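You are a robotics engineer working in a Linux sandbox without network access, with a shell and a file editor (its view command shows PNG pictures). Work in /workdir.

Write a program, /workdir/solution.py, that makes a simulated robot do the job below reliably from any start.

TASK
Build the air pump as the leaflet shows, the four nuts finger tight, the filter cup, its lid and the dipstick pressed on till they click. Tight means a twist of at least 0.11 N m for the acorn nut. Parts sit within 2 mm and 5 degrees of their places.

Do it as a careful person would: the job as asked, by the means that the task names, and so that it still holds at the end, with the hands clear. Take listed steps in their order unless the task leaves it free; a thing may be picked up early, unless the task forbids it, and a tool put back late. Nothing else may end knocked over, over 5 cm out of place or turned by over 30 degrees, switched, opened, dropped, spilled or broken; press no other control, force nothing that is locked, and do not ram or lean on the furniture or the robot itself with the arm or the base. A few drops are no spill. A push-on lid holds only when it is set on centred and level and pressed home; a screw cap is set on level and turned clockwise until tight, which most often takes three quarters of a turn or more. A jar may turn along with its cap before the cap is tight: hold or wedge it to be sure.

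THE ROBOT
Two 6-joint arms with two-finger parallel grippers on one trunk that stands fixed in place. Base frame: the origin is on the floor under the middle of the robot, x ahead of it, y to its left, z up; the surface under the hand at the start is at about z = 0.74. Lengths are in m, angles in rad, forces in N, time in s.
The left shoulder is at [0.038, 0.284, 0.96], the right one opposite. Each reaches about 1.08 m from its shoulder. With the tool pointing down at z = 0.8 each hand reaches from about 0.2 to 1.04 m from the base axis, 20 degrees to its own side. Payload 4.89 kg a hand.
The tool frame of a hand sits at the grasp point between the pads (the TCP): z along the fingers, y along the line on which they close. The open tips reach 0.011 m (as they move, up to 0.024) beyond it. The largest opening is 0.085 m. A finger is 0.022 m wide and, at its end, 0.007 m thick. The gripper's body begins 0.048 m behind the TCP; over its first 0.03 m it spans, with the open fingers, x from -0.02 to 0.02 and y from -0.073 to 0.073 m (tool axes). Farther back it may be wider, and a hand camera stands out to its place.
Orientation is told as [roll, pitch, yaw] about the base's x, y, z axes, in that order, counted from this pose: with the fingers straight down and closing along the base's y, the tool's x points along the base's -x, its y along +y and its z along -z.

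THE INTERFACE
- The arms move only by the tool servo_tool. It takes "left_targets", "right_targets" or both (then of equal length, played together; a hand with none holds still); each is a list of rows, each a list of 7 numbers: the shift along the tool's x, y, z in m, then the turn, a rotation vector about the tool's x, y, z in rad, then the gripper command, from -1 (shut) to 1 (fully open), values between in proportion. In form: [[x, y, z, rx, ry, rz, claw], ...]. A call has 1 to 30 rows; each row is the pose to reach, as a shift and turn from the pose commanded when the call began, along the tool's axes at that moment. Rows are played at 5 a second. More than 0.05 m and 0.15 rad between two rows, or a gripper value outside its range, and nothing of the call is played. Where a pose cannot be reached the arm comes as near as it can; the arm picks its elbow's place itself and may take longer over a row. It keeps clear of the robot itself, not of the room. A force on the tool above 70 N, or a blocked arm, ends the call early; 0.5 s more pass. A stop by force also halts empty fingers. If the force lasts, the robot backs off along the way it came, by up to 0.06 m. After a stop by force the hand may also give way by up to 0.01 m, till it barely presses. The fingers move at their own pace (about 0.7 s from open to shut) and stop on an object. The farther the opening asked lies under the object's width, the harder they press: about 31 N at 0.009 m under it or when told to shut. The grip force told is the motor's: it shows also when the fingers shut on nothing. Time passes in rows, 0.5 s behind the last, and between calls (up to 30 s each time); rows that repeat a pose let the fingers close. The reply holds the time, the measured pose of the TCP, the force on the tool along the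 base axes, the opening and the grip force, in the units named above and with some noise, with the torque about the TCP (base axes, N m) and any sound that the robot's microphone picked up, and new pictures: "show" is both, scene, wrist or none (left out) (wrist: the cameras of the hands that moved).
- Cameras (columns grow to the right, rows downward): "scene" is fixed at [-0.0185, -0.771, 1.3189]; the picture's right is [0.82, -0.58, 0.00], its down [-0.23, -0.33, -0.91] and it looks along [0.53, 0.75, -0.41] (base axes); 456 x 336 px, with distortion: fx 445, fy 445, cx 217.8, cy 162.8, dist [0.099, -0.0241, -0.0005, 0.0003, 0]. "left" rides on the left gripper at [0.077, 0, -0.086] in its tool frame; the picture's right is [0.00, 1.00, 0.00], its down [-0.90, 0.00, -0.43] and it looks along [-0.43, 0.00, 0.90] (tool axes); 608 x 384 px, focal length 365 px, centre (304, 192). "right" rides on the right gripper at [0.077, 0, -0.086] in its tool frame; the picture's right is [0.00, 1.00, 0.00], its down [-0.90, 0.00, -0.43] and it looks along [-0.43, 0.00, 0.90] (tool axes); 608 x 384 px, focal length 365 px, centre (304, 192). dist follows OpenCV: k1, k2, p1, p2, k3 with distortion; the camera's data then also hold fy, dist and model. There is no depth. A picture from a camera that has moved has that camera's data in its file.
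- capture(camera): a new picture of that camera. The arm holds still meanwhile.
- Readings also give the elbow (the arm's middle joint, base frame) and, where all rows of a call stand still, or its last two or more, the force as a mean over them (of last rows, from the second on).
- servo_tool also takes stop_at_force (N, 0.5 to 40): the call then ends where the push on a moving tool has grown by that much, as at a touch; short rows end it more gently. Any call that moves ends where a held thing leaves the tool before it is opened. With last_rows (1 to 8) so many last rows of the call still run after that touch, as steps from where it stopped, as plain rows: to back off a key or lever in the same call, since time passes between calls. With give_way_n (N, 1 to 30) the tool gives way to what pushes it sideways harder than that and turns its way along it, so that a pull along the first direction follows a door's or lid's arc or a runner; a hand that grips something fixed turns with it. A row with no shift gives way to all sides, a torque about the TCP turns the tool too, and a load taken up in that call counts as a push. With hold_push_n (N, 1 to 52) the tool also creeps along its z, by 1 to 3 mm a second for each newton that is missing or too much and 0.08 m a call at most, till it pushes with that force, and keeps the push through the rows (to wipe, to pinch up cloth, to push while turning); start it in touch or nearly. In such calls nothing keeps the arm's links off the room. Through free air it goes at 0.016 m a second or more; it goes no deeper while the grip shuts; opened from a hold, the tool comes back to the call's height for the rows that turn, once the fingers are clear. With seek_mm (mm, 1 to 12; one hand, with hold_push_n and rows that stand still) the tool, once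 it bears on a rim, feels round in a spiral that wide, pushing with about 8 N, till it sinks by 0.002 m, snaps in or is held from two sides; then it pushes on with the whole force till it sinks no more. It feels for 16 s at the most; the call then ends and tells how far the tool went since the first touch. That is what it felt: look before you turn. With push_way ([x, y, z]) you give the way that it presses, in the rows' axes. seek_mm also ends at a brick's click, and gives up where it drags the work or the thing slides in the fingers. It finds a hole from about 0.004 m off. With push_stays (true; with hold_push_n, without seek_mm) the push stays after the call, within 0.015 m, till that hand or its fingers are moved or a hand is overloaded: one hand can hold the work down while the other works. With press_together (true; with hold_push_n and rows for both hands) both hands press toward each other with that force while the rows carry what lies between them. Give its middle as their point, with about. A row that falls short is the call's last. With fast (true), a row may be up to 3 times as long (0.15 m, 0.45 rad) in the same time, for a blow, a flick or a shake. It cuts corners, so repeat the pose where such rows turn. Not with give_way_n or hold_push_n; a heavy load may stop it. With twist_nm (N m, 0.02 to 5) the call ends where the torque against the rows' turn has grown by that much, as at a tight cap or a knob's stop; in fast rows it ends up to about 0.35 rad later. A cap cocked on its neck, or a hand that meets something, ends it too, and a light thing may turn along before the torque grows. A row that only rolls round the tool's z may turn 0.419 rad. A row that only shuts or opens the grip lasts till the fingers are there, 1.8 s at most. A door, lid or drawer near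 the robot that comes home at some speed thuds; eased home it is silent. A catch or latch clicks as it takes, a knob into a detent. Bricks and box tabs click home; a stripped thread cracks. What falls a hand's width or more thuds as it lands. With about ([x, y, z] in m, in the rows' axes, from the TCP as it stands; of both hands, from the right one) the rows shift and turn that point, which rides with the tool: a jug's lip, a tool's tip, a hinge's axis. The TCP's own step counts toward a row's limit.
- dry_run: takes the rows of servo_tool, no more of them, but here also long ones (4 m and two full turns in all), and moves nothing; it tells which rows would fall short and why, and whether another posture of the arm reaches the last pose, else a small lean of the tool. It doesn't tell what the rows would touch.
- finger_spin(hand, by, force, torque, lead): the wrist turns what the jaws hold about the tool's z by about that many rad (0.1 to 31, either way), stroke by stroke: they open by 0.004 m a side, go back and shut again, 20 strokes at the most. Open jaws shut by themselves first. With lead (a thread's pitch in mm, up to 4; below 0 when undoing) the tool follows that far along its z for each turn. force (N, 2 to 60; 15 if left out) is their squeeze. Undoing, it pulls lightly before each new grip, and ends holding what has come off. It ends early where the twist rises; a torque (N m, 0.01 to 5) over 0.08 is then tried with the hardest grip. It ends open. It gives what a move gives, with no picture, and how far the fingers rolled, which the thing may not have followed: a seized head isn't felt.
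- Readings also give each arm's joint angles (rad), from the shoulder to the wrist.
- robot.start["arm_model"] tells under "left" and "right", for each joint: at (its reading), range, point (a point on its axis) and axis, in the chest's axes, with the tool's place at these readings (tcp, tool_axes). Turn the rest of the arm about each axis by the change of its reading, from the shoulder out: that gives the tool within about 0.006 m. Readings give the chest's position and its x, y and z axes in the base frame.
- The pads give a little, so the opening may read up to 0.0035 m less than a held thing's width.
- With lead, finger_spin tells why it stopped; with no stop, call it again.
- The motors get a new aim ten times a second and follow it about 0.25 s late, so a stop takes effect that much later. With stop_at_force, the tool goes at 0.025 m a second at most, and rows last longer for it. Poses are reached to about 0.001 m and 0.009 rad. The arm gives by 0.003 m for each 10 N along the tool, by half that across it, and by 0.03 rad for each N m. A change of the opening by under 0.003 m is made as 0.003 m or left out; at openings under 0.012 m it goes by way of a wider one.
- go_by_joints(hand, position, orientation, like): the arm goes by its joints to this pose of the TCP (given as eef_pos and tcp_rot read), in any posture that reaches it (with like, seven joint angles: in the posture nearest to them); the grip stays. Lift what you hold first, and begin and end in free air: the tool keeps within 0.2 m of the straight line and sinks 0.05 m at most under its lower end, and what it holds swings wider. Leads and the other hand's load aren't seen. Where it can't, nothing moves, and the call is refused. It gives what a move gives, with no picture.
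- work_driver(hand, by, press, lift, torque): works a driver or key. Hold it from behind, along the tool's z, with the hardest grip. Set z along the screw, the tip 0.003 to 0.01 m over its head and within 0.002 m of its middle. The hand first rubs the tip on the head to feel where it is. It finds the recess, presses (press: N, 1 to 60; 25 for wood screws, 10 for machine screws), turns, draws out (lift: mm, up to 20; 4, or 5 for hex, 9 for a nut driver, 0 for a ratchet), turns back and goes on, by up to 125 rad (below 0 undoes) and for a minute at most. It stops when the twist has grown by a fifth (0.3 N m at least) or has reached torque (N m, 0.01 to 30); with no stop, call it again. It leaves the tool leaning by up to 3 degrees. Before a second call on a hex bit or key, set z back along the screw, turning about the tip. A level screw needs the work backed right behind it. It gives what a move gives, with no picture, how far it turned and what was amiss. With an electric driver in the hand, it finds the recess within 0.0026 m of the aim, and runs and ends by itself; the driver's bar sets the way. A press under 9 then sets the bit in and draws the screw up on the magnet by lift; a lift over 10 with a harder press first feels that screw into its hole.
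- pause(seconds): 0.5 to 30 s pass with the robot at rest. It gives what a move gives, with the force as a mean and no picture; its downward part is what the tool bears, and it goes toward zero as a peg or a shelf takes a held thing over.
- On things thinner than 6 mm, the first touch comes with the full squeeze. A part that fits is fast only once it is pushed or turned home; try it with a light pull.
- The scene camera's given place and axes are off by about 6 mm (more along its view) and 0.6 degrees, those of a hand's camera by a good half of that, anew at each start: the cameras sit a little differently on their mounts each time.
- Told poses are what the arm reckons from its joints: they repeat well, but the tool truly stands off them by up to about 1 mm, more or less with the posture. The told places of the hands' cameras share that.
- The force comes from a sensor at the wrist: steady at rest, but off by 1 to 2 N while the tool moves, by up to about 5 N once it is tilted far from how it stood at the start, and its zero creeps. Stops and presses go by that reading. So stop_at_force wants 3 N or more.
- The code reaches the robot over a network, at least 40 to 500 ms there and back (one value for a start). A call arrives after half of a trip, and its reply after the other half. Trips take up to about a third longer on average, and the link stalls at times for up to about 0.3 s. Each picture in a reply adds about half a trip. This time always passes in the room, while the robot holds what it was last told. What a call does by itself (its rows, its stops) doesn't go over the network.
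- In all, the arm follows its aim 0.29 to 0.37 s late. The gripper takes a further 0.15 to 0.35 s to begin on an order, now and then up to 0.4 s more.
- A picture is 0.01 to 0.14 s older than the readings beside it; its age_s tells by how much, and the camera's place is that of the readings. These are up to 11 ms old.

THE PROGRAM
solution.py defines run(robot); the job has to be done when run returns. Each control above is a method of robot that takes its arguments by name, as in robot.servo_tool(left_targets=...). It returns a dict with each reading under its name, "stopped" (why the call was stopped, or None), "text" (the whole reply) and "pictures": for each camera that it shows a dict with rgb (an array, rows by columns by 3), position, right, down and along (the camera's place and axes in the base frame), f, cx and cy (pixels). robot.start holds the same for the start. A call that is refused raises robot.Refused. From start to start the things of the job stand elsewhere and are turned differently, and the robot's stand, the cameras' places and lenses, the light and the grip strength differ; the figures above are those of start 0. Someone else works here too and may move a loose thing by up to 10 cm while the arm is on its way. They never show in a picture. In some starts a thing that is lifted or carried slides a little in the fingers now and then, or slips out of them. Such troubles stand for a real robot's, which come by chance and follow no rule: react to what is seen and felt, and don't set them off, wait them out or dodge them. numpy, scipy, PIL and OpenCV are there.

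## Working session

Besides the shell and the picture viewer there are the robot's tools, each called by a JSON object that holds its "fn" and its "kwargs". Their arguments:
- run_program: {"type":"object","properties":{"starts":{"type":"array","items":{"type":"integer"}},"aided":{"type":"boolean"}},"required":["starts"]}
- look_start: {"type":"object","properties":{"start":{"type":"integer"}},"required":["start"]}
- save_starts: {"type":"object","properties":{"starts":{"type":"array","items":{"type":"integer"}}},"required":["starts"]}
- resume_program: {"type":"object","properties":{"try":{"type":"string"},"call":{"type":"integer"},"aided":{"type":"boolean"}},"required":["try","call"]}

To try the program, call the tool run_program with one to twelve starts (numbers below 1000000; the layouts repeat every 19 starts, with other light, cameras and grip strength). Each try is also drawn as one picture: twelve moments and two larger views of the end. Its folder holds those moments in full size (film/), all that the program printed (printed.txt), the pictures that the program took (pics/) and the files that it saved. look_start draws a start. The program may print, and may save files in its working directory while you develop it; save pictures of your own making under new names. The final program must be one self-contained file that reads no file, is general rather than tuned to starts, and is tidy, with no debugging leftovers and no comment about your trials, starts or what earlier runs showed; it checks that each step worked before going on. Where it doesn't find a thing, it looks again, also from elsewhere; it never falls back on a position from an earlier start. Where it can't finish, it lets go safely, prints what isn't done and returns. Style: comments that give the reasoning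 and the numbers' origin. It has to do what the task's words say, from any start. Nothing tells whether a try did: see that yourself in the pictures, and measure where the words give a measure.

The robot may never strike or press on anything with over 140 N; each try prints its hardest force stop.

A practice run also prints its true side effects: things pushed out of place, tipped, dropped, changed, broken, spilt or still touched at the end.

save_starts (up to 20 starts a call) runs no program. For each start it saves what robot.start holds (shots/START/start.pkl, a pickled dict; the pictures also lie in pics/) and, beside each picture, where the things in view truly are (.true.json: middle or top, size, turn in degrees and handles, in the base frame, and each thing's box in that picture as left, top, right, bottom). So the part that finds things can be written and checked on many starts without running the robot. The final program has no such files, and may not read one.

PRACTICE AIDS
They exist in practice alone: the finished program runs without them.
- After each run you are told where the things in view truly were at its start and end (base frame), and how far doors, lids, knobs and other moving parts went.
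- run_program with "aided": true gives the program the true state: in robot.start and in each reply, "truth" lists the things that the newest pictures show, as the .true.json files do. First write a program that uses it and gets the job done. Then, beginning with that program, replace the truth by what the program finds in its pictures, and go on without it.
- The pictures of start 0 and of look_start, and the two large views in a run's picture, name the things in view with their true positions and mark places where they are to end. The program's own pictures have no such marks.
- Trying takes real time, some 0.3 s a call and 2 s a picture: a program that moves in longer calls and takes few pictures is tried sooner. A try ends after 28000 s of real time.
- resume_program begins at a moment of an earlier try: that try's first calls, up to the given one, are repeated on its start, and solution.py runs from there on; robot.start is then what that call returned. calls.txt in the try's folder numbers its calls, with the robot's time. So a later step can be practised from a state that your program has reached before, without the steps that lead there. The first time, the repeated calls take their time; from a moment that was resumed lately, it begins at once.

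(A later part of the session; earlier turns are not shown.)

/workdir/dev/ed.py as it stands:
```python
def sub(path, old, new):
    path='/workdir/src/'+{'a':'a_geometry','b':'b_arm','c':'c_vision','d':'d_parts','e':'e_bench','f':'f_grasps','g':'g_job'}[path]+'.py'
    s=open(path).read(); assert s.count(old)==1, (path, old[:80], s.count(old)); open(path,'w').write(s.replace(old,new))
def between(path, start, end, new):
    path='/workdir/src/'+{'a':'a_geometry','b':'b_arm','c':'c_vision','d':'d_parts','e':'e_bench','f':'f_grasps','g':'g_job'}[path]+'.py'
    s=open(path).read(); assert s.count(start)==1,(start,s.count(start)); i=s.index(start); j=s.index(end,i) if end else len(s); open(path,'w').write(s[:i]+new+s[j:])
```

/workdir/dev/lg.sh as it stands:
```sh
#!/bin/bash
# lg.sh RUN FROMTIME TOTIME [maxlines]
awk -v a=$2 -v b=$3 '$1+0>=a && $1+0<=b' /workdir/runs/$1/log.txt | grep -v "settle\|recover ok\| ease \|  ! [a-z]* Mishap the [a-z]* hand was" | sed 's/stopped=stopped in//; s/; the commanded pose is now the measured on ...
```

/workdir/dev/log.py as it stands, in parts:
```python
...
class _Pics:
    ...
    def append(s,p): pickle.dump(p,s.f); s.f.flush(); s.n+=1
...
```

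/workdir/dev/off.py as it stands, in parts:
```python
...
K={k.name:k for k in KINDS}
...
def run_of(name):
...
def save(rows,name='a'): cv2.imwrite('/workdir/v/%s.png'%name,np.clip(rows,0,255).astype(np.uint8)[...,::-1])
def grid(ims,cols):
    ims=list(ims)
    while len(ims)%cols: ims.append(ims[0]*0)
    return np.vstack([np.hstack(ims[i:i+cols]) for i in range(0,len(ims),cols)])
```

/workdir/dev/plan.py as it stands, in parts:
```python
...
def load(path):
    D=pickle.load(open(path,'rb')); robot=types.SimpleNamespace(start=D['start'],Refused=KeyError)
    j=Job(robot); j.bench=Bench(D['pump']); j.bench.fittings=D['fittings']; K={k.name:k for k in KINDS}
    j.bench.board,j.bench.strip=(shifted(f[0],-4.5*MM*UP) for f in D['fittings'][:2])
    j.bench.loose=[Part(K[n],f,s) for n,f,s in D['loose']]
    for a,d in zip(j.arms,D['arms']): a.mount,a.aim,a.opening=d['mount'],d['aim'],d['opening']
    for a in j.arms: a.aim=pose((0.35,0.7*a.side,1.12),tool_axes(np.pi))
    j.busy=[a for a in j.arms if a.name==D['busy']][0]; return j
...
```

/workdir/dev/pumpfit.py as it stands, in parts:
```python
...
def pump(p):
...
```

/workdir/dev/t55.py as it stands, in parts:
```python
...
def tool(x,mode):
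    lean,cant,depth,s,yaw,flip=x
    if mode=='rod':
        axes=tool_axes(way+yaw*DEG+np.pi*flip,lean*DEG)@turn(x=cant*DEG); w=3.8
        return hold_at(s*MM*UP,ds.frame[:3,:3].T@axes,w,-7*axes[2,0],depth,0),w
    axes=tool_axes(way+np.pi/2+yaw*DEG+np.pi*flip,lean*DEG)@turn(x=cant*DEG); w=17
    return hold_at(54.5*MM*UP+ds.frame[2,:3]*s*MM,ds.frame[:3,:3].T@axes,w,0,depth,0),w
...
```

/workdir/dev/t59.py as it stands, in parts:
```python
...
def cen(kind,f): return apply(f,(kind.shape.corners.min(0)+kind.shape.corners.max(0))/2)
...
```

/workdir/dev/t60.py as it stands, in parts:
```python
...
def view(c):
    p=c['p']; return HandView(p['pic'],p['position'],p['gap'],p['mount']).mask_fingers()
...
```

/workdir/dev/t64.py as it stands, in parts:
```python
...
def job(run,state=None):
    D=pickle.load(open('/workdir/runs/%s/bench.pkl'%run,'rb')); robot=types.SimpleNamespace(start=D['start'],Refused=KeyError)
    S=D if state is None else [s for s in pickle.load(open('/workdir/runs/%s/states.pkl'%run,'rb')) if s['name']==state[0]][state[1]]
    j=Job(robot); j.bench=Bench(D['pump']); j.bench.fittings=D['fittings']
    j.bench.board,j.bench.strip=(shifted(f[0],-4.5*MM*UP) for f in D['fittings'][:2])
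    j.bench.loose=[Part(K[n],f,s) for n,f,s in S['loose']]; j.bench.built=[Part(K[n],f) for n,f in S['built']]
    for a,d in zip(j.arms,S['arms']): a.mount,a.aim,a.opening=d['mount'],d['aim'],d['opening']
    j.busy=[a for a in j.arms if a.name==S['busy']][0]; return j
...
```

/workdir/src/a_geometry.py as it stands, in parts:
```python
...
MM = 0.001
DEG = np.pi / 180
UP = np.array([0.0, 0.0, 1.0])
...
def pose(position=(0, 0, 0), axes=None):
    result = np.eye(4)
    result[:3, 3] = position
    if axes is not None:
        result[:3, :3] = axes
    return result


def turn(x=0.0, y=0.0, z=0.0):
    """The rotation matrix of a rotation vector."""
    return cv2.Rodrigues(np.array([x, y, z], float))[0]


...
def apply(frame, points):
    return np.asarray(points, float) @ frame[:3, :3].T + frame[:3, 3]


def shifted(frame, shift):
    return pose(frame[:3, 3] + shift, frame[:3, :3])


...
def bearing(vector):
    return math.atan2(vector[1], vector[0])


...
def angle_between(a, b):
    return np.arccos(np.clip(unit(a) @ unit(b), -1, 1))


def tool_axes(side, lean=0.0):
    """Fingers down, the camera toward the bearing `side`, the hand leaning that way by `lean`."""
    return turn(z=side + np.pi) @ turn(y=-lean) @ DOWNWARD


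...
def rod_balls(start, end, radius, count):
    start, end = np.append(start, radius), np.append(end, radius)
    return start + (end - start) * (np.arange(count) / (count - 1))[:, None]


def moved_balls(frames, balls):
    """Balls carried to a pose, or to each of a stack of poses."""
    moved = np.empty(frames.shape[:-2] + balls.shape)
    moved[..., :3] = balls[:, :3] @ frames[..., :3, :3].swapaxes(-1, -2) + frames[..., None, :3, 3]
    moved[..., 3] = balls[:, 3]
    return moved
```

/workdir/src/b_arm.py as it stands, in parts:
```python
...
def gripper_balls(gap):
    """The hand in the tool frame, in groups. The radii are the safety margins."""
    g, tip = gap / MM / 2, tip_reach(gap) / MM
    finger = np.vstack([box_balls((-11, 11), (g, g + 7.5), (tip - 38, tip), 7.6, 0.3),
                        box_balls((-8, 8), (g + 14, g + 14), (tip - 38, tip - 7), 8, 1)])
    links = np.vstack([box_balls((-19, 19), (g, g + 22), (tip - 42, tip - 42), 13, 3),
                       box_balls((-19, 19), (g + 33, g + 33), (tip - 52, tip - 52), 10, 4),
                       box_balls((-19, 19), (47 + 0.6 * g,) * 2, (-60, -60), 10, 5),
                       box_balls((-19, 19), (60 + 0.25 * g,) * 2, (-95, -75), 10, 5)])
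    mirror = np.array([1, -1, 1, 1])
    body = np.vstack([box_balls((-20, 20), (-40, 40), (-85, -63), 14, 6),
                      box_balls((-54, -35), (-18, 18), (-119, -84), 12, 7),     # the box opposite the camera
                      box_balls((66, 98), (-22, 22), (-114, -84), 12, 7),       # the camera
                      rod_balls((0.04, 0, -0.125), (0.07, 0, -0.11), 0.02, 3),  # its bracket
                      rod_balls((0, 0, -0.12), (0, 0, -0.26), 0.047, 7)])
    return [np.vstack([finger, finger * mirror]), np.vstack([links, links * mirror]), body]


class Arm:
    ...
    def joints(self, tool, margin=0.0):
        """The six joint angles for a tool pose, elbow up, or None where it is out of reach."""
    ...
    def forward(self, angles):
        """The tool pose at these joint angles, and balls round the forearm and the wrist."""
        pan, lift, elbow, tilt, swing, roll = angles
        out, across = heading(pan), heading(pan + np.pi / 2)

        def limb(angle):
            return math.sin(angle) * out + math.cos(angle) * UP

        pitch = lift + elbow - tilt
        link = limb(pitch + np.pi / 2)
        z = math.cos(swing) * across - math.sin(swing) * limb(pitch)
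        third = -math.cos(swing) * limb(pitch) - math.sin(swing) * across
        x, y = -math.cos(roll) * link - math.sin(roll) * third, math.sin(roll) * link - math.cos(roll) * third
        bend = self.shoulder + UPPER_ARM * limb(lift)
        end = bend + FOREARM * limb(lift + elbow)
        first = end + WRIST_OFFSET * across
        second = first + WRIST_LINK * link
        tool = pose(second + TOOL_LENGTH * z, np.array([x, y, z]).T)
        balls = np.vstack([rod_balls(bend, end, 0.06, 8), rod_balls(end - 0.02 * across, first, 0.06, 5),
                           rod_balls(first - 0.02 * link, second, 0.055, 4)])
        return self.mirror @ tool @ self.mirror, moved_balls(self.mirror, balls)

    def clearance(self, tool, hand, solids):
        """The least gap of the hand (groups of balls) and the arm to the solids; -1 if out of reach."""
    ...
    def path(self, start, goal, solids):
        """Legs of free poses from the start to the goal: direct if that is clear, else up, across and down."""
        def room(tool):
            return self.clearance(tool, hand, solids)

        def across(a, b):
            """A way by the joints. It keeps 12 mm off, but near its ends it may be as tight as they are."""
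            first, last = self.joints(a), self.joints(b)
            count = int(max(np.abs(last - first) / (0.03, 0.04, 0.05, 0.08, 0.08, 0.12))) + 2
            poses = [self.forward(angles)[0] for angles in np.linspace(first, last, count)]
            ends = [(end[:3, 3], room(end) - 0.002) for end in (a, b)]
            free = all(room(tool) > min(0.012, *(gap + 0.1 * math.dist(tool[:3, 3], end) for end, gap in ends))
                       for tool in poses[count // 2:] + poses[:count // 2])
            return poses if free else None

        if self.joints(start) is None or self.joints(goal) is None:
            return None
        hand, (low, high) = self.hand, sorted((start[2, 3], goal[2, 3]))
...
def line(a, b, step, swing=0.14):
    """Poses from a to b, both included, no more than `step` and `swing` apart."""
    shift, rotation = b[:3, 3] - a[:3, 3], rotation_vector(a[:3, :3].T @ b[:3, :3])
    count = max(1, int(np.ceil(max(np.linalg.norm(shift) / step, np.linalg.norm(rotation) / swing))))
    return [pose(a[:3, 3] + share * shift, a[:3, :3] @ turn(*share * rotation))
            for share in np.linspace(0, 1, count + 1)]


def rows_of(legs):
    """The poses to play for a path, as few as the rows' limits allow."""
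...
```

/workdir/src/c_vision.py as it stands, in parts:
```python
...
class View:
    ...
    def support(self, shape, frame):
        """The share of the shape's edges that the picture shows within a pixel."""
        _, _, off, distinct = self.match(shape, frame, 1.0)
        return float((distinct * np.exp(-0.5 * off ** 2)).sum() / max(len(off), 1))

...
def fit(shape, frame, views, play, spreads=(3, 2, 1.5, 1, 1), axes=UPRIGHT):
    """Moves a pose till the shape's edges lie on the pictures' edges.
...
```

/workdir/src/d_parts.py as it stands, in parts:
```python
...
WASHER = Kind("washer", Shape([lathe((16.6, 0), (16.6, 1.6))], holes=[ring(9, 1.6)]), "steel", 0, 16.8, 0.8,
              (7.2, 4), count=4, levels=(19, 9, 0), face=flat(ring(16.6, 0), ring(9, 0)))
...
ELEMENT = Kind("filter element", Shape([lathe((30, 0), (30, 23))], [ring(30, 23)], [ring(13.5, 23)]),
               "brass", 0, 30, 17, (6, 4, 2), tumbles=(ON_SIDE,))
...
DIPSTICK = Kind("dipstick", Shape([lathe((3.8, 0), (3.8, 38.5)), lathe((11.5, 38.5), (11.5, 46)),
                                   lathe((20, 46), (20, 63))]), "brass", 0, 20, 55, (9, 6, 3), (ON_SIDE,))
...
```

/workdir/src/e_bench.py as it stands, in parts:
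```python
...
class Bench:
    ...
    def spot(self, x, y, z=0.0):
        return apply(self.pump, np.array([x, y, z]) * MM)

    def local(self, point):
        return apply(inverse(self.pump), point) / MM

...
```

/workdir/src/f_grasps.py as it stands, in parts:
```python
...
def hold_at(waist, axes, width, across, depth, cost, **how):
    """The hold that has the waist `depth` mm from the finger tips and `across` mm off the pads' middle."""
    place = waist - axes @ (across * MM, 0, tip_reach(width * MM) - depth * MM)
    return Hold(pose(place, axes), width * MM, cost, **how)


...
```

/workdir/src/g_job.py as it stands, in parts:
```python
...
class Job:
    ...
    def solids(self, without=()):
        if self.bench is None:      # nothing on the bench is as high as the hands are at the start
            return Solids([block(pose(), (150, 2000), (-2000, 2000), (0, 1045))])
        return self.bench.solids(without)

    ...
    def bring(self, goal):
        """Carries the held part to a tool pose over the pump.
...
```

View /workdir/runs/029_start198/film.png

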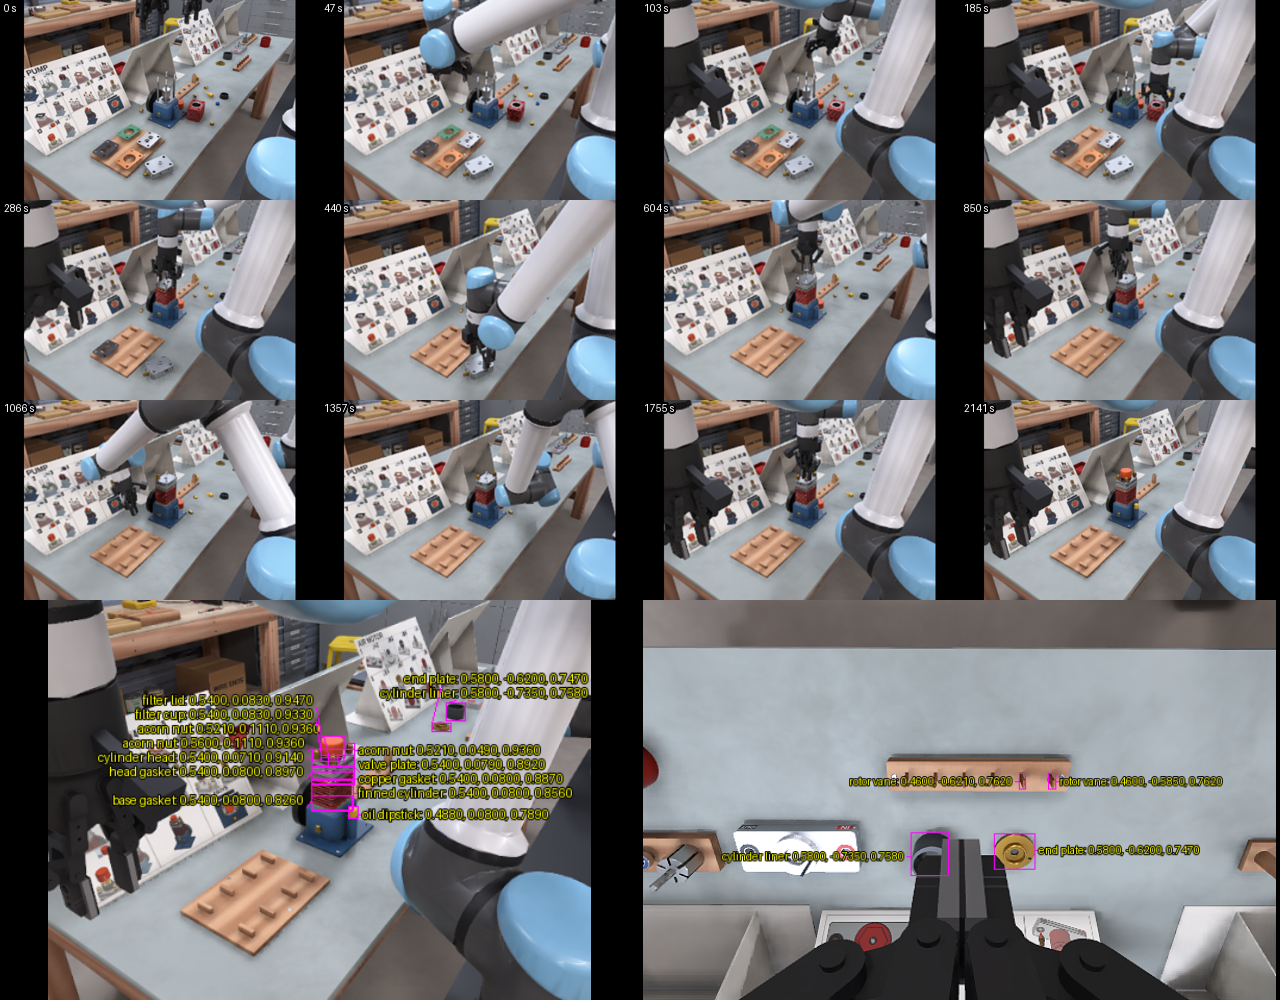

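```bash
cd /workdir && bash dev/lg.sh 029_start207 521 572 30 200; echo; bash dev/lg.sh 029_start193 690 730 30 200 | grep "choose\|bring\|!"; echo; grep -B6 "fell short" runs/029_start201/log.txt | grep "choose\|short\|trace" | sed 's/  */ /g' | cut -c1-170; grep -B8 "no free way" runs/029_start196/log.txt | sed 's/  */ /g' | cut -c1-170 | head -12; cat dev/exp3.py | head -40
```

```text
 523.6 update #57 [44.4 -244.9 19. ] yaw0 tilt0.0 score 0.93 err[-0.2 -0.6 0. ] tilt0 
 523.6 choose right straight=True cost 1.3 open 29 pick [44.4 -244.9 37. ] side180 lean0 place [-19.5 -31. 208.5] side-165 lean0 
 528.9 update #58 [44.9 -244.9 19.2] yaw0 tilt0.0 score 0.92 err[0.3 -0.6 0.2] tilt0 
 533.3 feel False by 11.0 -> [44.4 -245. 36.9] F[0.6 0.2 -0.2] 
 534.7 grip ask 6.8 gap 16.7 force 32 
 541.2 ! bring Mishap the right hand fell short
 555.6 in_fingers #59 moved(tool) [-0.3 -0. -0. ] rot [-0. -0.3 0. ] support 0.75 (was 0.68) err[0.9 -0.6 0.1] tilt0 
 560.5 feel True by 20.0 -> [44.3 -245.3 36.8] F[0.1 -0.2 1. ] 
 561.9 grip ask 23.7 gap 23.5 force 0 
 562.9 put_down [44.9 -244.9 19.2] yaw0 tilt0.0 
 562.9 choose right straight=True cost 1.3 open 29 pick [44.8 -145.5 37. ] side165 lean0 place [-19.5 -31. 208.5] side165 lean0 [1.7s]
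 567.8 update #60 [45. -145.3 19. ] yaw0 tilt0.0 score 0.98 err[0.2 -0.9 0. ] tilt0 
 567.8 choose right straight=True cost 1.3 open 29 pick [45. -145.3 37. ] side180 lean0 place [-19.5 -31. 208.5] side165 lean0 

 711.5 ! bring Mishap the left hand fell short

import pickle,random
def run(robot):
    arms=[Arm(robot,'left'),Arm(robot,'right')]; out=[]; rng=np.random.default_rng(int(abs(robot.start['right_eef_pos'][0])*1e4))
    job=Job(robot)
    for arm in job.arms:
        job.use(arm); arm.travel(pose((0.5,0.2*arm.side,1.1),DOWNWARD),job.solids())
        n=0
        while n<250:
            goal=pose((rng.uniform(.2,.8),arm.side*rng.uniform(-.35,.55),rng.choice([.765,.765,.8,.95])),tool_axes(rng.uniform(-np.pi,np.pi),rng.choice([-63,-54,-45,-36,0,36,45,54,63])*DEG))
            a,b=arm.joints(arm.aim),arm.joints(goal)
            if b is None: continue
            poses=[arm.forward(q)[0] for q in np.linspace(a,b,21)[1:]]; back=inverse(arm.aim)
            rows=[[*map(float,(back@t)[:3,3]),*map(float,rotation_vector((back@t)[:3,:3])),1.0] for t in poses]
            try: r=robot.dry_run(**{arm.name+'_targets':rows})
            except robot.Refused as e: r={'text':'REFUSED '+str(e)}
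            out.append((arm.name,goal,np.linspace(a,b,21)[1:],{k:v for k,v in r.items() if k not in('truth','pictures')})); n+=1
    pickle.dump((out,{k:v for k,v in robot.start.items() if k!='pictures'}),open('dry.pkl','wb'))
```

```bash
cd /workdir/dev && cat > t65.py <<'E'
from t64 import *
for run,n,ai,p,side,g,gs in (('029_start207',1,1,(44.4,-245,62),180,(-19.5,-31,221),-165),):
    j=job(run,('washer',n)); a=j.arms[ai]; b=j.bench; j.busy=a; print(b.pump[:3,3])
    b.loose=[x for x in b.loose if np.linalg.norm(b.local(x.waist)[:2]-p[:2])>5]
    a.aim=pose(b.spot(*p),tool_axes(side*DEG)); a.opening=.0068; a.load=moved_balls(pose((0,0,.017)),WASHER.balls)
    def travel(goal,solids):
        legs=a.path(a.aim,goal,solids); print('travel')
        for t in rows_of(legs): print('  ',b.local(t[:3,3]).round(),a.joints(t))
        a.aim=goal
    a.travel=travel; j.bring(pose(b.spot(*g),tool_axes(gs*DEG)))
E
python3 t65.py; grep -n "fell short" ../runs/029_start201/log.txt ../runs/029_start201/printed.txt | head; grep -n "no free way" ../runs/029_start196/*.txt | head -3; awk '$2>533 && $2<556' ../runs/029_start207/calls.txt
```

```text
[ 0.59 -0.02  0.74]
travel
   [  44. -245.   62.] [0.04 0.52 1.87 2.38 1.57 0.04]
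   [  31. -215.   62.] [0.09 0.51 1.88 2.39 1.57 0.02]
   [  15. -186.   62.] [0.14 0.5  1.89 2.4  1.57 0.01]
   [  -1. -158.   62.] [ 0.2   0.49  1.91  2.4   1.57 -0.  ]
   [ -20. -131.   62.] [ 0.25  0.49  1.92  2.41  1.57 -0.01]
   [ -20. -131.   62.] [ 0.25  0.49  1.92  2.41  1.57 -0.01]
   [ -20. -131.   59.] [ 0.25  0.49  1.92  2.41  1.57 -0.01]
travel
   [ -20. -131.   89.] [ 0.25  0.44  1.9   2.34  1.57 -0.01]
   [ -20. -131.  123.] [ 0.25  0.38  1.88  2.26  1.57 -0.01]
   [ -20. -131.  156.] [ 0.25  0.33  1.84  2.18  1.57 -0.01]
   [ -20. -131.  189.] [ 0.25  0.29  1.8   2.09  1.57 -0.01]
   [ -20. -131.  189.] [ 0.25  0.29  1.8   2.09  1.57 -0.01]
   [-17. -98. 200.] [0.3  0.32 1.74 2.05 1.57 0.04]
   [-17. -65. 210.] [0.36 0.34 1.67 2.01 1.57 0.09]
   [-19. -31. 221.] [0.41 0.37 1.6  1.97 1.57 0.15]
   [-19. -31. 221.] [0.41 0.37 1.6  1.97 1.57 0.15]
../runs/029_start201/printed.txt:16:Trying again: the left hand fell short.
../runs/029_start201/printed.txt:25:Trying again: the right hand fell short.
../runs/029_start196/printed.txt:8:Trying again: the right hand has no free way.
255 533.3 s servo_tool
256 534.7 s servo_tool
257 535.6 s servo_tool
258 538.6 s servo_tool
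259 541.2 s servo_tool
260 542.4 s servo_tool
261 543.4 s servo_tool
262 544.5 s servo_tool
263 545.5 s servo_tool
264 546.6 s servo_tool
265 547.6 s servo_tool
266 548.8 s servo_tool
267 549.7 s servo_tool
268 550.9 s servo_tool
269 554.5 s servo_tool
270 555.6 s servo_tool
```

```bash
cd /workdir && awk '$1+0>=534 && $1+0<=556 || $1+0>=576 && $1+0<=600 || $1+0>=614 && $1+0<=675' runs/029_start207/log.txt | sed 's/  */ /g' | grep -v "update\|settle\|feel" | cut -c1-200; echo; awk '$1+0>=702 && $1+0<=730' runs/029_start193/log.txt | sed 's/  */ /g' | cut -c1-200; grep "choose" runs/029_start193/log.txt | awk '$1+0>=680 && $1+0<=702' | sed 's/  */ /g'
```

```text
 534.7 grip ask 6.8 gap 16.7 force 32 
 541.2 ! bring Mishap the right hand fell short
 549.7 ease F[ 2.6 -7.6 -1.2] at [-17.2 -49. 215.3] 
 555.6 in_fingers #59 moved(tool) [-0.3 -0. -0. ] rot [-0. -0.3 0. ] support 0.75 (was 0.68) err[ 0.9 -0.6 0.1] tilt0 
 576.2 grip ask 6.8 gap 16.7 force 31 
 582.4 ! bring Mishap the right hand fell short
 590.9 ease F[ 1.4 -6.1 -1. ] at [-18. -50.5 215.8] 
 596.2 in_fingers #62 moved(tool) [-0.3 0. -0. ] rot [-0. -0.3 -0. ] support 0.75 (was 0.66) err[ 0.1 -0.6 -0.6] tilt0 
 614.7 grip ask 6.8 gap 16.7 force 30 
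 621.4 ! bring Mishap the right hand fell short
 630.0 ease F[ 4.7 -7.1 0.5] at [-10.7 -47.6 215.9] 
 635.3 in_fingers #65 moved(tool) [-0.1 -0.1 -0. ] rot [-0. -0.5 0. ] support 0.80 (was 0.76) err[-0.3 -1. 0.4] tilt0 
 640.1 grip ask 23.7 gap 23.5 force 0 
 641.0 put_down [ 44.9 -194.7 19.3] yaw0 tilt0.0 
 641.0 recover ok 
 641.0 choose right straight=True cost 1.3 open 29 pick [ 44.9 -244.9 37.2] side-150 lean0 place [-19.5 -31. 208.5] side-105 lean0 
 645.0 choose right straight=True cost 1.4 open 29 pick [ 44.5 -245.5 37. ] side180 lean0 place [-19.5 -31. 208.5] side-105 lean0 
 653.1 grip ask 6.8 gap 16.7 force 32 
 660.7 bring at [-19.7 -31.7 220.9] side-105 lean0 
 661.9 in_fingers #68 moved(tool) [-0.2 0.1 -0.1] rot [ 0. -0.5 0. ] support 0.74 (was 0.66) err[-0.6 -0.2 -0.5] tilt1 
 665.6 lower True lacking -0.1 goal over seat 6.0 
 667.6 grip ask 23.7 gap 23.5 force 0 
 671.6 seen_on #69 off [-0.8 0.2 -0.7] tilt 0.0 seat:err[ 0.6 -0.7 -0.5] tilt0 
 671.6 ===== washer calls 344
 671.6 choose right straight=True cost 1.3 open 29 pick [ 45. -145.1 37.1] side-150 lean0 place [ 19.5 -31. 208.5] side-135 lean0 

 702.3 grip ask 6.8 gap 16.8 force 24 
 711.5 ! bring Mishap the left hand fell short
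 720.1 ease F[-8. -4. 1.2] at [-33.6 18.5 216. ] 
 726.3 in_fingers #79 moved(tool) [-0.6 0. -0.1] rot [ 0. -0. -0.] support 0.81 (was 0.53) err[ 0.2 -1. 0.1] tilt4 
 727.3 settle left [-0.4 0.2 -0.7] 
 729.2 feel True by 20.0 -> [ 44.3 -292. 37.3] F[-0.7 -0.9 1. ] 
 682.5 choose left straight=True cost 1.5 open 29 pick [ 43.7 -291.9 36.8] side105 lean9 place [-20.8 33.3 208.3] side120 lean9 
 688.6 choose left straight=True cost 1.5 open 29 pick [ 44.1 -292.3 36.8] side105 lean9 place [-20.8 33.3 208.3] side120 lean9 
```

```bash
cd /workdir/dev && cat > t66.py <<'E'
from t64 import *
j=job('029_start202',('dipstick',0)); b=j.bench; part=[p for p in b.loose if p.kind is DIPSTICK][0]; S=b.solids([part])
print(b.pump[:3,3],b.local(part.frame[:3,3]),b.local(part.waist))
for i,(f,h,r) in enumerate(b.fittings[-7:-2]): print(i,b.local(f[:3,3]).round(),(h/MM).round(),(f[:3,0]).round(2))
print('foot',b.local(apply(b.fittings[-7][0],np.array([-101,y,-137.5])*MM)) if 0 else [b.local(apply(b.fittings[-7][0],np.array([-101,y,-137.5])*MM)).round() for y in(-220,220)])
mid=apply(part.frame,(0,0,.0315)); R=[]
for side,lean,cant,across,depth in itertools.product((0,180,10,190,-10,170),range(-36,37,3),(0,10,-10),(0,5,-5,8,-8),(3,5)):
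    axes=tool_axes(side*DEG+bearing(part.frame[:3,2])+np.pi/2,lean*DEG)@turn(x=cant*DEG); h=hold_at(mid,axes,63,across,depth,0)
    g=[min(S.clearance(moved_balls(h.tool,gripper_balls(o)[k])) for o in(.063,.071))/MM for k in range(3)]
    l=[a.clearance(h.tool,[],S)/MM for a in j.arms]
    R.append((min(g[0]+2,g[1],g[2],max(l)),side,lean,cant,across,depth,np.round(g,1),np.round(l)))
for r in sorted(R,key=lambda r:-r[0])[:12]: print(r)
E
python3 t66.py
```

```text
[0.79 0.23 0.74] [85.24 39.17 10.  ] [ 88.48 -15.73  10.  ]
0 [280. 236.  75.] [101. 220. 167.] [ 0.88  0.01 -0.47]
1 [ 239. -215.    2.] [101. 215.   2.] [1. 0. 0.]
2 [ 258. -215.  135.] [ 10. 220. 163.] [0.87 0.   0.5 ]
3 [221. -90.  97.] [ 46.   8. 115.] [ 0.97  0.   -0.26]
4 [ 221. -340.   97.] [ 46.   8. 115.] [ 0.97  0.   -0.26]
foot [array([128.,  15.,   1.]), array([125., 455.,   1.])]
(np.float64(-8.472866716896478), 180, -21, 10, 0, 5, array([-5.2,  8.2, -8.5]), array([   -2., -1000.]))
(np.float64(-9.475240833668876), 180, -18, 10, 5, 3, array([-4.5, 11.8, -9.5]), array([   -2., -1000.]))
(np.float64(-9.623870990730996), 0, 6, 10, 8, 3, array([-0.3, -6. , -9.6]), array([   -6., -1000.]))
(np.float64(-9.778905449477064), 0, 6, 10, 5, 3, array([-0.6, -3.5, -9.8]), array([   -6., -1000.]))
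(np.float64(-9.866208700984306), 0, 9, 10, 8, 3, array([-0.4, -3.8, -9.9]), array([   -7., -1000.]))
(np.float64(-9.960000006549944), 0, 6, 10, 8, 5, array([ -2.2,  -6.2, -10. ]), array([   -8., -1000.]))
(np.float64(-10.03729621405388), 0, 6, 10, 0, 3, array([ -1.1,   1.5, -10. ]), array([   -6., -1000.]))
(np.float64(-10.042273553751778), 180, -18, 10, 8, 3, array([ -5.4,  14.7, -10. ]), array([   -2., -1000.]))
(np.float64(-10.061560006726946), 180, -18, 10, 5, 5, array([ -6.4,  11.2, -10.1]), array([   -2., -1000.]))
(np.float64(-10.081719646696671), 0, 3, 10, 8, 3, array([-0.2, -8.6, -9.9]), array([  -10., -1000.]))
(np.float64(-10.115034465296011), 0, 6, 10, 5, 5, array([ -2.6,  -3.7, -10.1]), array([   -8., -1000.]))
(np.float64(-10.168643330085942), 0, 9, 10, 5, 3, array([ -0.8,  -0.8, -10. ]), array([  -10., -1000.]))
```

```bash
cd /workdir/dev && cat > t67.py <<'E'
from off import *
b,P,V=run_of('029_start202')
save(grid([V[n].raw for n in (120,121,123,124)],2))
E
python3 t67.py
```

```text
(no output)
```

View /workdir/v/a.png

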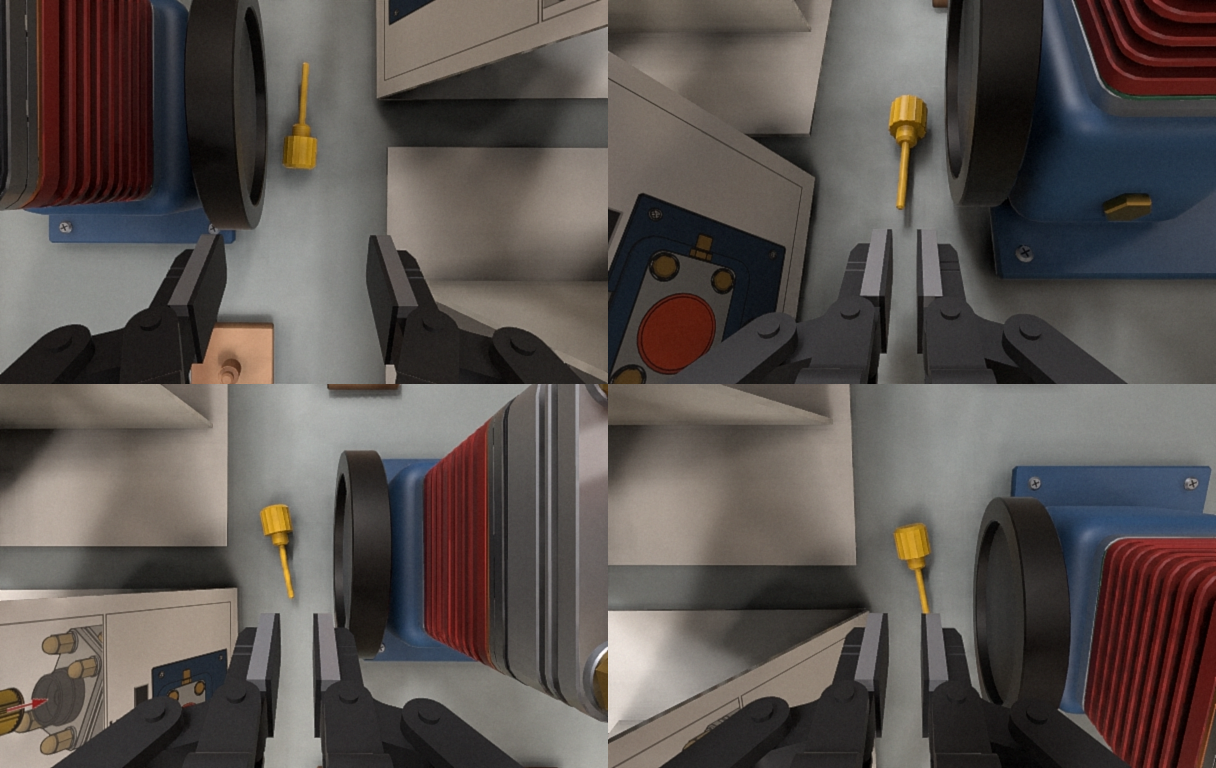

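```bash
cd /workdir/dev && cat > t66.py <<'E'
from t64 import *
j=job('029_start202',('base gasket',0)); b=j.bench; part=[p for p in b.loose if p.kind is DIPSTICK][0]
el=[p for p in b.loose if p.kind is ELEMENT][0]; print(b.local(el.waist))
for without in ([part],[part,el]):
  S=b.solids(without); R=[]
  for name,mid,width,yaws in (('ends',.0315,63,(0,180,10,190,-10,170)),('knob',.055,20,[a+d for a in(90,270) for d in(0,15,-15,30,-30)]),('knobends',.054,17,(0,180,15,195,-15,165))):
    for side,lean,cant,across,depth in itertools.product(yaws,range(-60,61,6),(0,10,-10),(0,5,-5),(3,5)):
        if name=='knobends': continue
        axes=tool_axes(side*DEG+bearing(part.frame[:3,2])+np.pi/2,lean*DEG)@turn(x=cant*DEG); h=hold_at(apply(part.frame,(0,0,mid)),axes,width,across,depth,0)
        g=[min(S.clearance(moved_balls(h.tool,gripper_balls(o)[k])) for o in(width*MM,width*MM+.007))/MM for k in range(3)]
        if min(g)<-8: continue
        l=[a.clearance(h.tool,[],S)/MM for a in j.arms]
        R.append((round(min(g[0]+2,g[1],g[2],max(l)-10),1),name,side,lean,cant,across,depth,np.round(g,1),np.round(l)))
  for r in sorted(R,key=lambda r:-r[0])[:7]: print(*r)
  print()
E
python3 t66.py
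```

```text
[ 96.22 -39.62  17.  ]
-6.8 ends 190 -24 10 -5 3 [-7.  -2.2 -6.8] [   15. -1000.]

-6.8 ends 190 -24 10 -5 3 [-1.6 -2.2 -6.8] [   15. -1000.]
-7.3 ends 180 -12 10 5 3 [-3.1  8.3 -7.3] [    4. -1000.]
-7.3 ends 190 -24 10 -5 5 [-3.4 -2.9 -7.3] [   14. -1000.]
-7.7 ends 180 -12 10 5 5 [-5.1  8.  -7.7] [    4. -1000.]
-11.5 ends 180 -18 10 5 3 [-4.5 11.8 -7.1] [   -2. -1000.]
-11.6 ends 180 -18 10 5 5 [-6.4 11.2 -7.4] [   -2. -1000.]
-15.9 ends 170 -12 10 0 3 [-2.1  4.2 -7.8] [   -6. -1000.]
```

```bash
cd /workdir && grep -B5 "met something" runs/029_start193/log.txt | grep -v "settle\|install" | sed 's/  */ /g' | cut -c1-170 | head -24; echo; grep -B7 -A8 "take Mishap\|not close" runs/029_start208/log.txt | grep -v "settle\|install" | sed 's/  */ /g' | cut -c1-170 | head -3; t=$(grep "===== intake" runs/029_start208/log.txt | awk '{print $1}'); bash dev/lg.sh 029_start208 $t 99999 22 180
```

```text
 358.0 seen_on #33 off [0.4 -0.3 -0.7] tilt 0.8 seat:err[-0.5 0.6 0.5] tilt0 
 358.0 ===== intake valve calls 129
 358.0 choose right straight=True cost 2.3 open 29 pick [-155.5 -225.7 28.4] side-150 lean0 place [0.4 11.3 180.4] side-165 lean0 
 375.4 update #34 [-155.7 -225.5 0. ] yaw0 tilt0.0 score 0.77 err[-0.1 0. 0.3] tilt0 
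 375.4 choose right straight=True cost 1.7 open 29 pick [-155.7 -225.5 28.4] side-150 lean0 place [0.4 11.3 180.4] side-165 lean0 
 382.1 update #35 [-156.3 -225.6 -0.3] yaw0 tilt0.0 score 0.76 err[-0.7 -0.1 0.1] tilt0 
 389.4 feel False by 14.7 -> [-156.6 -225.5 28.6] F[-1. 0.1 0.1] 
 391.1 grip ask 6.7 gap 7.2 force 0 
 394.2 grip ask 13.2 gap 13.1 force 0 
 395.7 choose right straight=True cost 1.7 open 29 pick [-156.3 -225.6 28.2] side180 lean0 place [0.4 11.3 180.4] side-165 lean0 [1.1s]
 400.8 ! update Mishap the intake valve is not where it was
 404.4 grip ask 19.1 gap 19.3 force 0 
 405.9 choose right straight=True cost 2.4 open 29 pick [-171.6 -304.8 30.2] side-150 lean9 place [0.4 8. 182.2] side90 lean9 
 410.1 update #37 [-174.4 -306.9 0. ] yaw0 tilt0.0 score 0.78 err[0.2 -0.3 0.3] tilt0 
 410.1 choose right straight=True cost 2.4 open 29 pick [-171.6 -305.2 30.2] side-150 lean9 place [0.4 8. 182.2] side90 lean9 
 415.2 update #38 [-174.6 -306.9 -0.1] yaw0 tilt0.0 score 0.78 err[0. -0.4 0.3] tilt0 
 422.6 feel False by 13.0 -> [-171.6 -305.2 30.3] F[-1.3 -0.4 -0.4] 
 424.3 grip ask 6.7 gap 16.7 force 28 
 437.4 bring at [0.5 7.8 193.4] side90 lean9 [1.3s]
 438.9 in_fingers #39 moved(tool) [-0.2 -0.1 0. ] rot [-0. -0.9 -0. ] support 0.67 (was 0.62) err[0.2 0.3 0.5] tilt0 
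 442.4 feel False by 12.6 -> [0.6 7.5 181.5] F[-0.7 -0.1 0.6] 
 442.4 lower True lacking -1.0 goal over seat 1.0 
```

```bash
cd /workdir && t=$(grep "===== copper" runs/029_start199/log.txt | awk '{print $1}'); bash dev/lg.sh 029_start199 $t 99999 26 180; echo; t=$(grep "===== acorn" runs/029_start193/log.txt | head -1 | awk '{print $1}'); bash dev/lg.sh 029_start193 $t 99999 400 170 | awk '/feel True/{l=$0} {b[NR%6]=$0} /^ *[0-9.]* grip ask [0-9.]* gap/{ if (p ~ /feel True/ && $5+0>20 && p !~ /by 20.0/) {for(i=NR-5;i<=NR;i++) print b[i%6]; print ""} } {p=$0}' | head -30
```

```text
 202.0 seen_on #24 off [0.1 -0.3 0.6] tilt 0.3 seat:err[-0.8 -0.9 -0.3] tilt0 
 202.0 ===== copper gasket calls 75
 202.0 choose right straight=True cost 1.7 open 70 pick [-41.2 307.4 33.1] side-87 lean0 place [0. 0. 170.1] side-90 lean0 
 207.5 update #25 [-41. 306.9 21. ] yaw3 tilt0.0 score 0.90 err[-0.3 -0.9 -0.3] tilt0 
 207.5 choose right straight=True cost 1.7 open 70 pick [-41. 306.9 33.1] side-87 lean0 place [0. 0. 170.1] side-90 lean0 
 213.2 update #26 [-40.9 306.6 20.8] yaw3 tilt0.0 score 0.85 err[-0.2 -1.2 -0.5] tilt0 
 218.2 feel False by 12.5 -> [-40.7 306.1 33.1] F[0.6 0.2 0.3] 
 219.7 grip ask 48.0 gap 58.0 force 25 
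 223.8 note right row 7 (right hand): the held thing left the tool at [80.4 154.2 57.7] gap 48.4 
 226.4 grip ask 54.4 gap 54.4 force 0 
 227.6 trace from [80.6 154. 57.8]
 231.2 recognise #[27] copper gasket [38.7 218.7 9. ] yaw172 tilt0.0 0.79 err[-0.7 -1.3 -0.3] tilt0 
 231.2 trace False [1.1s]
 231.2 choose right straight=True cost 4.0 open 70 pick [36.3 201.1 33.2] side-98 lean18 place [0. -17.7 170.2] side-90 lean18 
 235.5 update #28 [38.5 218.6 10.1] yaw172 tilt1.5 score 0.79 err[-0.9 -1.4 0.8] tilt0 
 235.5 choose right straight=True cost 3.9 open 70 pick [41.6 240. 30.6] side-98 lean8 place [0. 21.1 168.1] side-90 lean9 
 240.5 update #29 [38.3 218.4 8.8] yaw172 tilt0.0 score 0.79 err[-1.2 -1.6 -0.5] tilt0 
 243.7 feel False by 13.4 -> [41.2 239.7 30.1] F[1. 0.1 0.1] 
 245.5 note right row 1 (right hand): the held thing left the tool at [41.4 239.9 32.2] gap 48.8 
 245.5 grip ask 48.0 gap 48.8 force 0 
 248.2 grip ask 54.8 gap 54.8 force 0 
 249.4 choose right straight=True cost 4.0 open 70 pick [35.8 200.8 33. ] side-98 lean18 place [0. -17.7 170.2] side-90 lean18 
 253.2 update #30 [39.5 218.6 10. ] yaw171 tilt1.2 score 0.81 err[0.1 -1.3 0.7] tilt0 [1.0s]
 253.2 choose right straight=True cost 3.9 open 70 pick [36.7 200.8 32.1] side-99 lean19 place [0. -18.5 168.8] side-90 lean18 
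 258.1 update #31 [39.3 218.6 9. ] yaw172 tilt0.0 score 0.80 err[-0.1 -1.3 -0.3] tilt0 
 261.5 feel False by 22.1 -> [36.9 200. 30.2] F[0.2 0.4 -0.2] 
```

```bash
cd /workdir/dev && cat > t68.py <<'E'
from t60 import *
out=[]
for c in A:
    if not c['first']: continue
    kind=K[c['kind']]; v=view(c); f=c['f0']; axes=v.tool[:3,:3]; w=kind.waist*MM*UP; true=cen(kind,f)+c['d']-c['bias']; R=[]
    def add(tag,r):
        R.append((tag,v.support(kind.shape,r),np.linalg.norm(apply(r,w)-apply(f,w))/MM,angle_between(r[:3,2],f[:3,2])/DEG,(cen(kind,r)-true)/MM,min(abs(angle_between(r[:3,2],UP)/DEG-t) for t in(c['tilt'],180-c['tilt']))))
    add('guess',f)
    add('firm',fit(kind.shape,f,[v],(0.0005,0.0002,0.0002,0.003,0.02,0.003),(3,2,1.5,1,1),axes))
    add('firm2',fit(kind.shape,f,[v],(0.0003,0.0002,0.0003,0.003,0.005,0.003),(3,2,1.5,1,1),axes))
    for drop in range(-4,10,2):
        for tag,play in (('a',(0.0003,0.0002,0.003,0.003,0.2,0.003)),('b',(0.0001,0.0002,0.003,0.003,0.005,0.003)),('c',(0.0002,0.0002,0.001,0.003,0.02,0.003))):
            add(tag+'%d'%drop,fit(kind.shape,shifted(f,-drop*MM*UP),[v],play,(5,3,2,1.5,1,1) if tag=='a' else (3,2,1.5,1,1),axes))
    out.append((c['r'][-3:],c['n'],c['kind'],R))
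pickle.dump(out,open('/tmp/cands.pkl','wb')); print(len(out))
E
time OMP_NUM_THREADS=1 python3 t68.py
cat > t69.py <<'E'
import pickle,numpy as np,itertools
O=pickle.load(open('/tmp/cands.pkl','rb'))
big=('base gasket','finned cylinder','copper gasket','valve plate','head gasket','cylinder head','filter cup','filter element','filter lid')
def run(tags,a,b,c,sel,show=False):
    E=[]
    for r,n,k,R in O:
        if not sel(k): continue
        x=max([x for x in R if x[0].rstrip('-0123456789') in tags or x[0] in tags],key=lambda x:x[1]-a*x[2]-b*x[3]+c*x[0].startswith('firm'))
        E.append((np.hypot(*x[4][:2]),abs(x[4][2]),x[5]))
        if show and (E[-1][0]>1.7 or E[-1][1]>2 or E[-1][2]>5): print('    ',r,n,k,x[0],x[4].round(1),round(x[5]),'guess',R[0][4].round(1),round(R[0][5]))
    E=np.array(E); return np.sqrt((E**2).mean(0)).round(2),E.max(0).round(1),round(float(((E/(1,1.5,3))**3).mean(0).sum()),2)
for name,sel in (('big',lambda k:k in big),('small',lambda k:k not in big)):
    print(name,'guess',run(('guess',),0,0,0,sel),'old',run(('firm','a0','a2','a4','a6','a8'),0,0,.06,sel))
    res=[(run(t,a,b,c,sel),t,a,b,c) for t in (('firm','a'),('b',),('c',),('b','a'),('c','a'),('firm2','b'),('firm2','b','a'),('firm2','c')) for a in(0,.01,.02,.04,.07) for b in(0,.01,.02,.04) for c in((0,.06,.12) if 'firm' in t[0] else(0,))]
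    res.sort(key=lambda r:r[0][2])
    for r in res[:6]: print('  ',*r)
    run(*res[0][1:],sel,True)
E
python3 t69.py
```

```text
480
big guess (array([0.53, 1.02, 0.6 ]), array([1.3, 7.2, 2.9]), 1.62) old (array([0.54, 0.49, 0.57]), array([1.4, 2. , 1.8]), 0.29)
   (array([0.53, 0.49, 0.57]), array([1.4, 2. , 1.8]), 0.28) ('firm', 'a') 0 0 0.12
   (array([0.53, 0.49, 0.56]), array([1.4, 2. , 1.8]), 0.28) ('firm', 'a') 0 0.01 0.12
   (array([0.53, 0.49, 0.55]), array([1.4, 2. , 1.8]), 0.28) ('firm', 'a') 0 0.02 0.12
   (array([0.53, 0.49, 0.51]), array([1.4, 2. , 1.8]), 0.28) ('firm', 'a') 0 0.04 0.12
   (array([0.53, 0.49, 0.57]), array([1.4, 2. , 1.8]), 0.28) ('firm', 'a') 0.01 0 0.12
   (array([0.53, 0.49, 0.56]), array([1.4, 2. , 1.8]), 0.28) ('firm', 'a') 0.01 0.01 0.12
small guess (array([0.66, 0.75, 1.04]), array([2.7, 2.7, 9.9]), 0.92) old (array([0.77, 0.9 , 2.04]), array([ 4.8,  5.4, 10.6]), 2.59)
   (array([0.65, 0.73, 1.07]), array([2.6, 2.5, 9.9]), 0.83) ('firm', 'a') 0.07 0.02 0.06
   (array([0.65, 0.73, 1.03]), array([2.6, 2.5, 9.9]), 0.83) ('firm2', 'b', 'a') 0.07 0.01 0.12
   (array([0.66, 0.73, 1.09]), array([2.4, 2.5, 9.9]), 0.84) ('firm', 'a') 0.07 0.01 0.12
   (array([0.65, 0.74, 1.04]), array([2.6, 2.5, 9.9]), 0.84) ('firm', 'a') 0.07 0.04 0
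   (array([0.66, 0.73, 1.04]), array([2.6, 2.5, 9.9]), 0.84) ('firm', 'a') 0.07 0.04 0.06
   (array([0.65, 0.73, 1.04]), array([2.6, 2.5, 9.9]), 0.84) ('firm2', 'b') 0.07 0 0
     104 81 acorn nut firm2 [-0.3 -0.3  2.3] 0 guess [-0.3 -0.3  2.3] 0
     104 84 acorn nut firm2 [-0.1  0.6  2.3] 0 guess [0.1 0.5 2.3] 0
     104 96 acorn nut firm2 [-1.   0.7  2. ] 0 guess [-0.9  0.7  2. ] 0
     t96 39 outlet valve firm2 [ 0.5  1.5 -2.4] 0 guess [ 0.5  0.9 -2.7] 0
     t98 39 outlet valve firm2 [ 0.7  0.5 -2.5] 0 guess [ 0.6  0.2 -2.4] 0
     168 84 acorn nut firm2 [-2.   1.7 -0.4] 3 guess [-2.   1.7 -0.7] 3
     168 116 acorn nut firm [ 1.  -1.6  0.3] 0 guess [ 1.1 -1.8 -0. ] 1
     168 142 acorn nut firm2 [-0.3 -0.1 -2.1] 1 guess [-0.3  0.1 -2.2] 1
     198 75 acorn nut a-2 [ 1.5 -0.8  1.9] 2 guess [ 2.1 -1.6  0.9] 4
     208 72 acorn nut firm [-0.5 -2.1  1.3] 10 guess [-0.6 -2.5  0.9] 10
real	1m45.488s
user	1m44.426s
sys	0m0.860s
```

```bash
cd /workdir && cp -r src src_bak_1400 && cat dev/ed.py && cat > /tmp/e1.py <<'E'
import sys; sys.path.insert(0,'/workdir/dev')
from ed import *
# inner links
sub('b','''    mirror = np.array([1, -1, 1, 1])
''','''    inner = [rod_balls(np.array([x, 12.7, -77]) * MM, np.array([x, g + 7, tip - 44]) * MM, 6.5 * MM, 7)[2:] for x in (-14, 0, 14)]
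    links, mirror = np.vstack([links, *inner]), np.array([1, -1, 1, 1])
''')
sub('b','''        balls = np.vstack([rod_balls(bend, end, 0.06, 8), rod_balls(end - 0.02 * across, first, 0.06, 5),
                           rod_balls(first - 0.02 * link, second, 0.055, 4)])''',
'''        # The housing at the forearm's end stands out by 7 cm from the joint's axis.
        balls = np.vstack([rod_balls(bend, end, 0.06, 8), rod_balls(end - 0.02 * across, end + 0.02 * across, 0.077, 2),
                           rod_balls(end + 0.06 * across, first, 0.06, 3), rod_balls(first - 0.02 * link, second, 0.055, 4)])''')
between('b','''            count = int(max(np.abs(last - first) / (0.03''','''            return poses if free else None
''','''            count = int(max(np.abs(last - first) / (0.03, 0.04, 0.05, 0.08, 0.08, 0.12))) + 2
            poses = [self.forward(angles)[0] for angles in np.linspace(first, last, count)]
            # Where it is tight, a stud could pass unseen between two of these poses.
            close = line(poses[0], poses[1], 4 * MM)[1:-1] + line(poses[-2], poses[-1], 4 * MM)[1:-1]
            ends = [(end[:3, 3], room(end) - 0.002) for end in (a, b)]
            free = all(room(tool) > min(0.012, *(gap + 0.1 * math.dist(tool[:3, 3], end) for end, gap in ends))
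                       for tool in poses[count // 2:] + poses[:count // 2] + close)
            return poses if free else None
''')
E
sed -n 1,30p dev/ed.py >/dev/null; grep -n "def between" -A8 dev/ed.py
```

```text
def sub(path, old, new):
    path='/workdir/src/'+{'a':'a_geometry','b':'b_arm','c':'c_vision','d':'d_parts','e':'e_bench','f':'f_grasps','g':'g_job'}[path]+'.py'
    s=open(path).read(); assert s.count(old)==1, (path, old[:80], s.count(old)); open(path,'w').write(s.replace(old,new))
def between(path, start, end, new):
    path='/workdir/src/'+{'a':'a_geometry','b':'b_arm','c':'c_vision','d':'d_parts','e':'e_bench','f':'f_grasps','g':'g_job'}[path]+'.py'
    s=open(path).read(); assert s.count(start)==1,(start,s.count(start)); i=s.index(start); j=s.index(end,i) if end else len(s); open(path,'w').write(s[:i]+new+s[j:])
4:def between(path, start, end, new):
5-    path='/workdir/src/'+{'a':'a_geometry','b':'b_arm','c':'c_vision','d':'d_parts','e':'e_bench','f':'f_grasps','g':'g_job'}[path]+'.py'
6-    s=open(path).read(); assert s.count(start)==1,(start,s.count(start)); i=s.index(start); j=s.index(end,i) if end else len(s); open(path,'w').write(s[:i]+new+s[j:])
```

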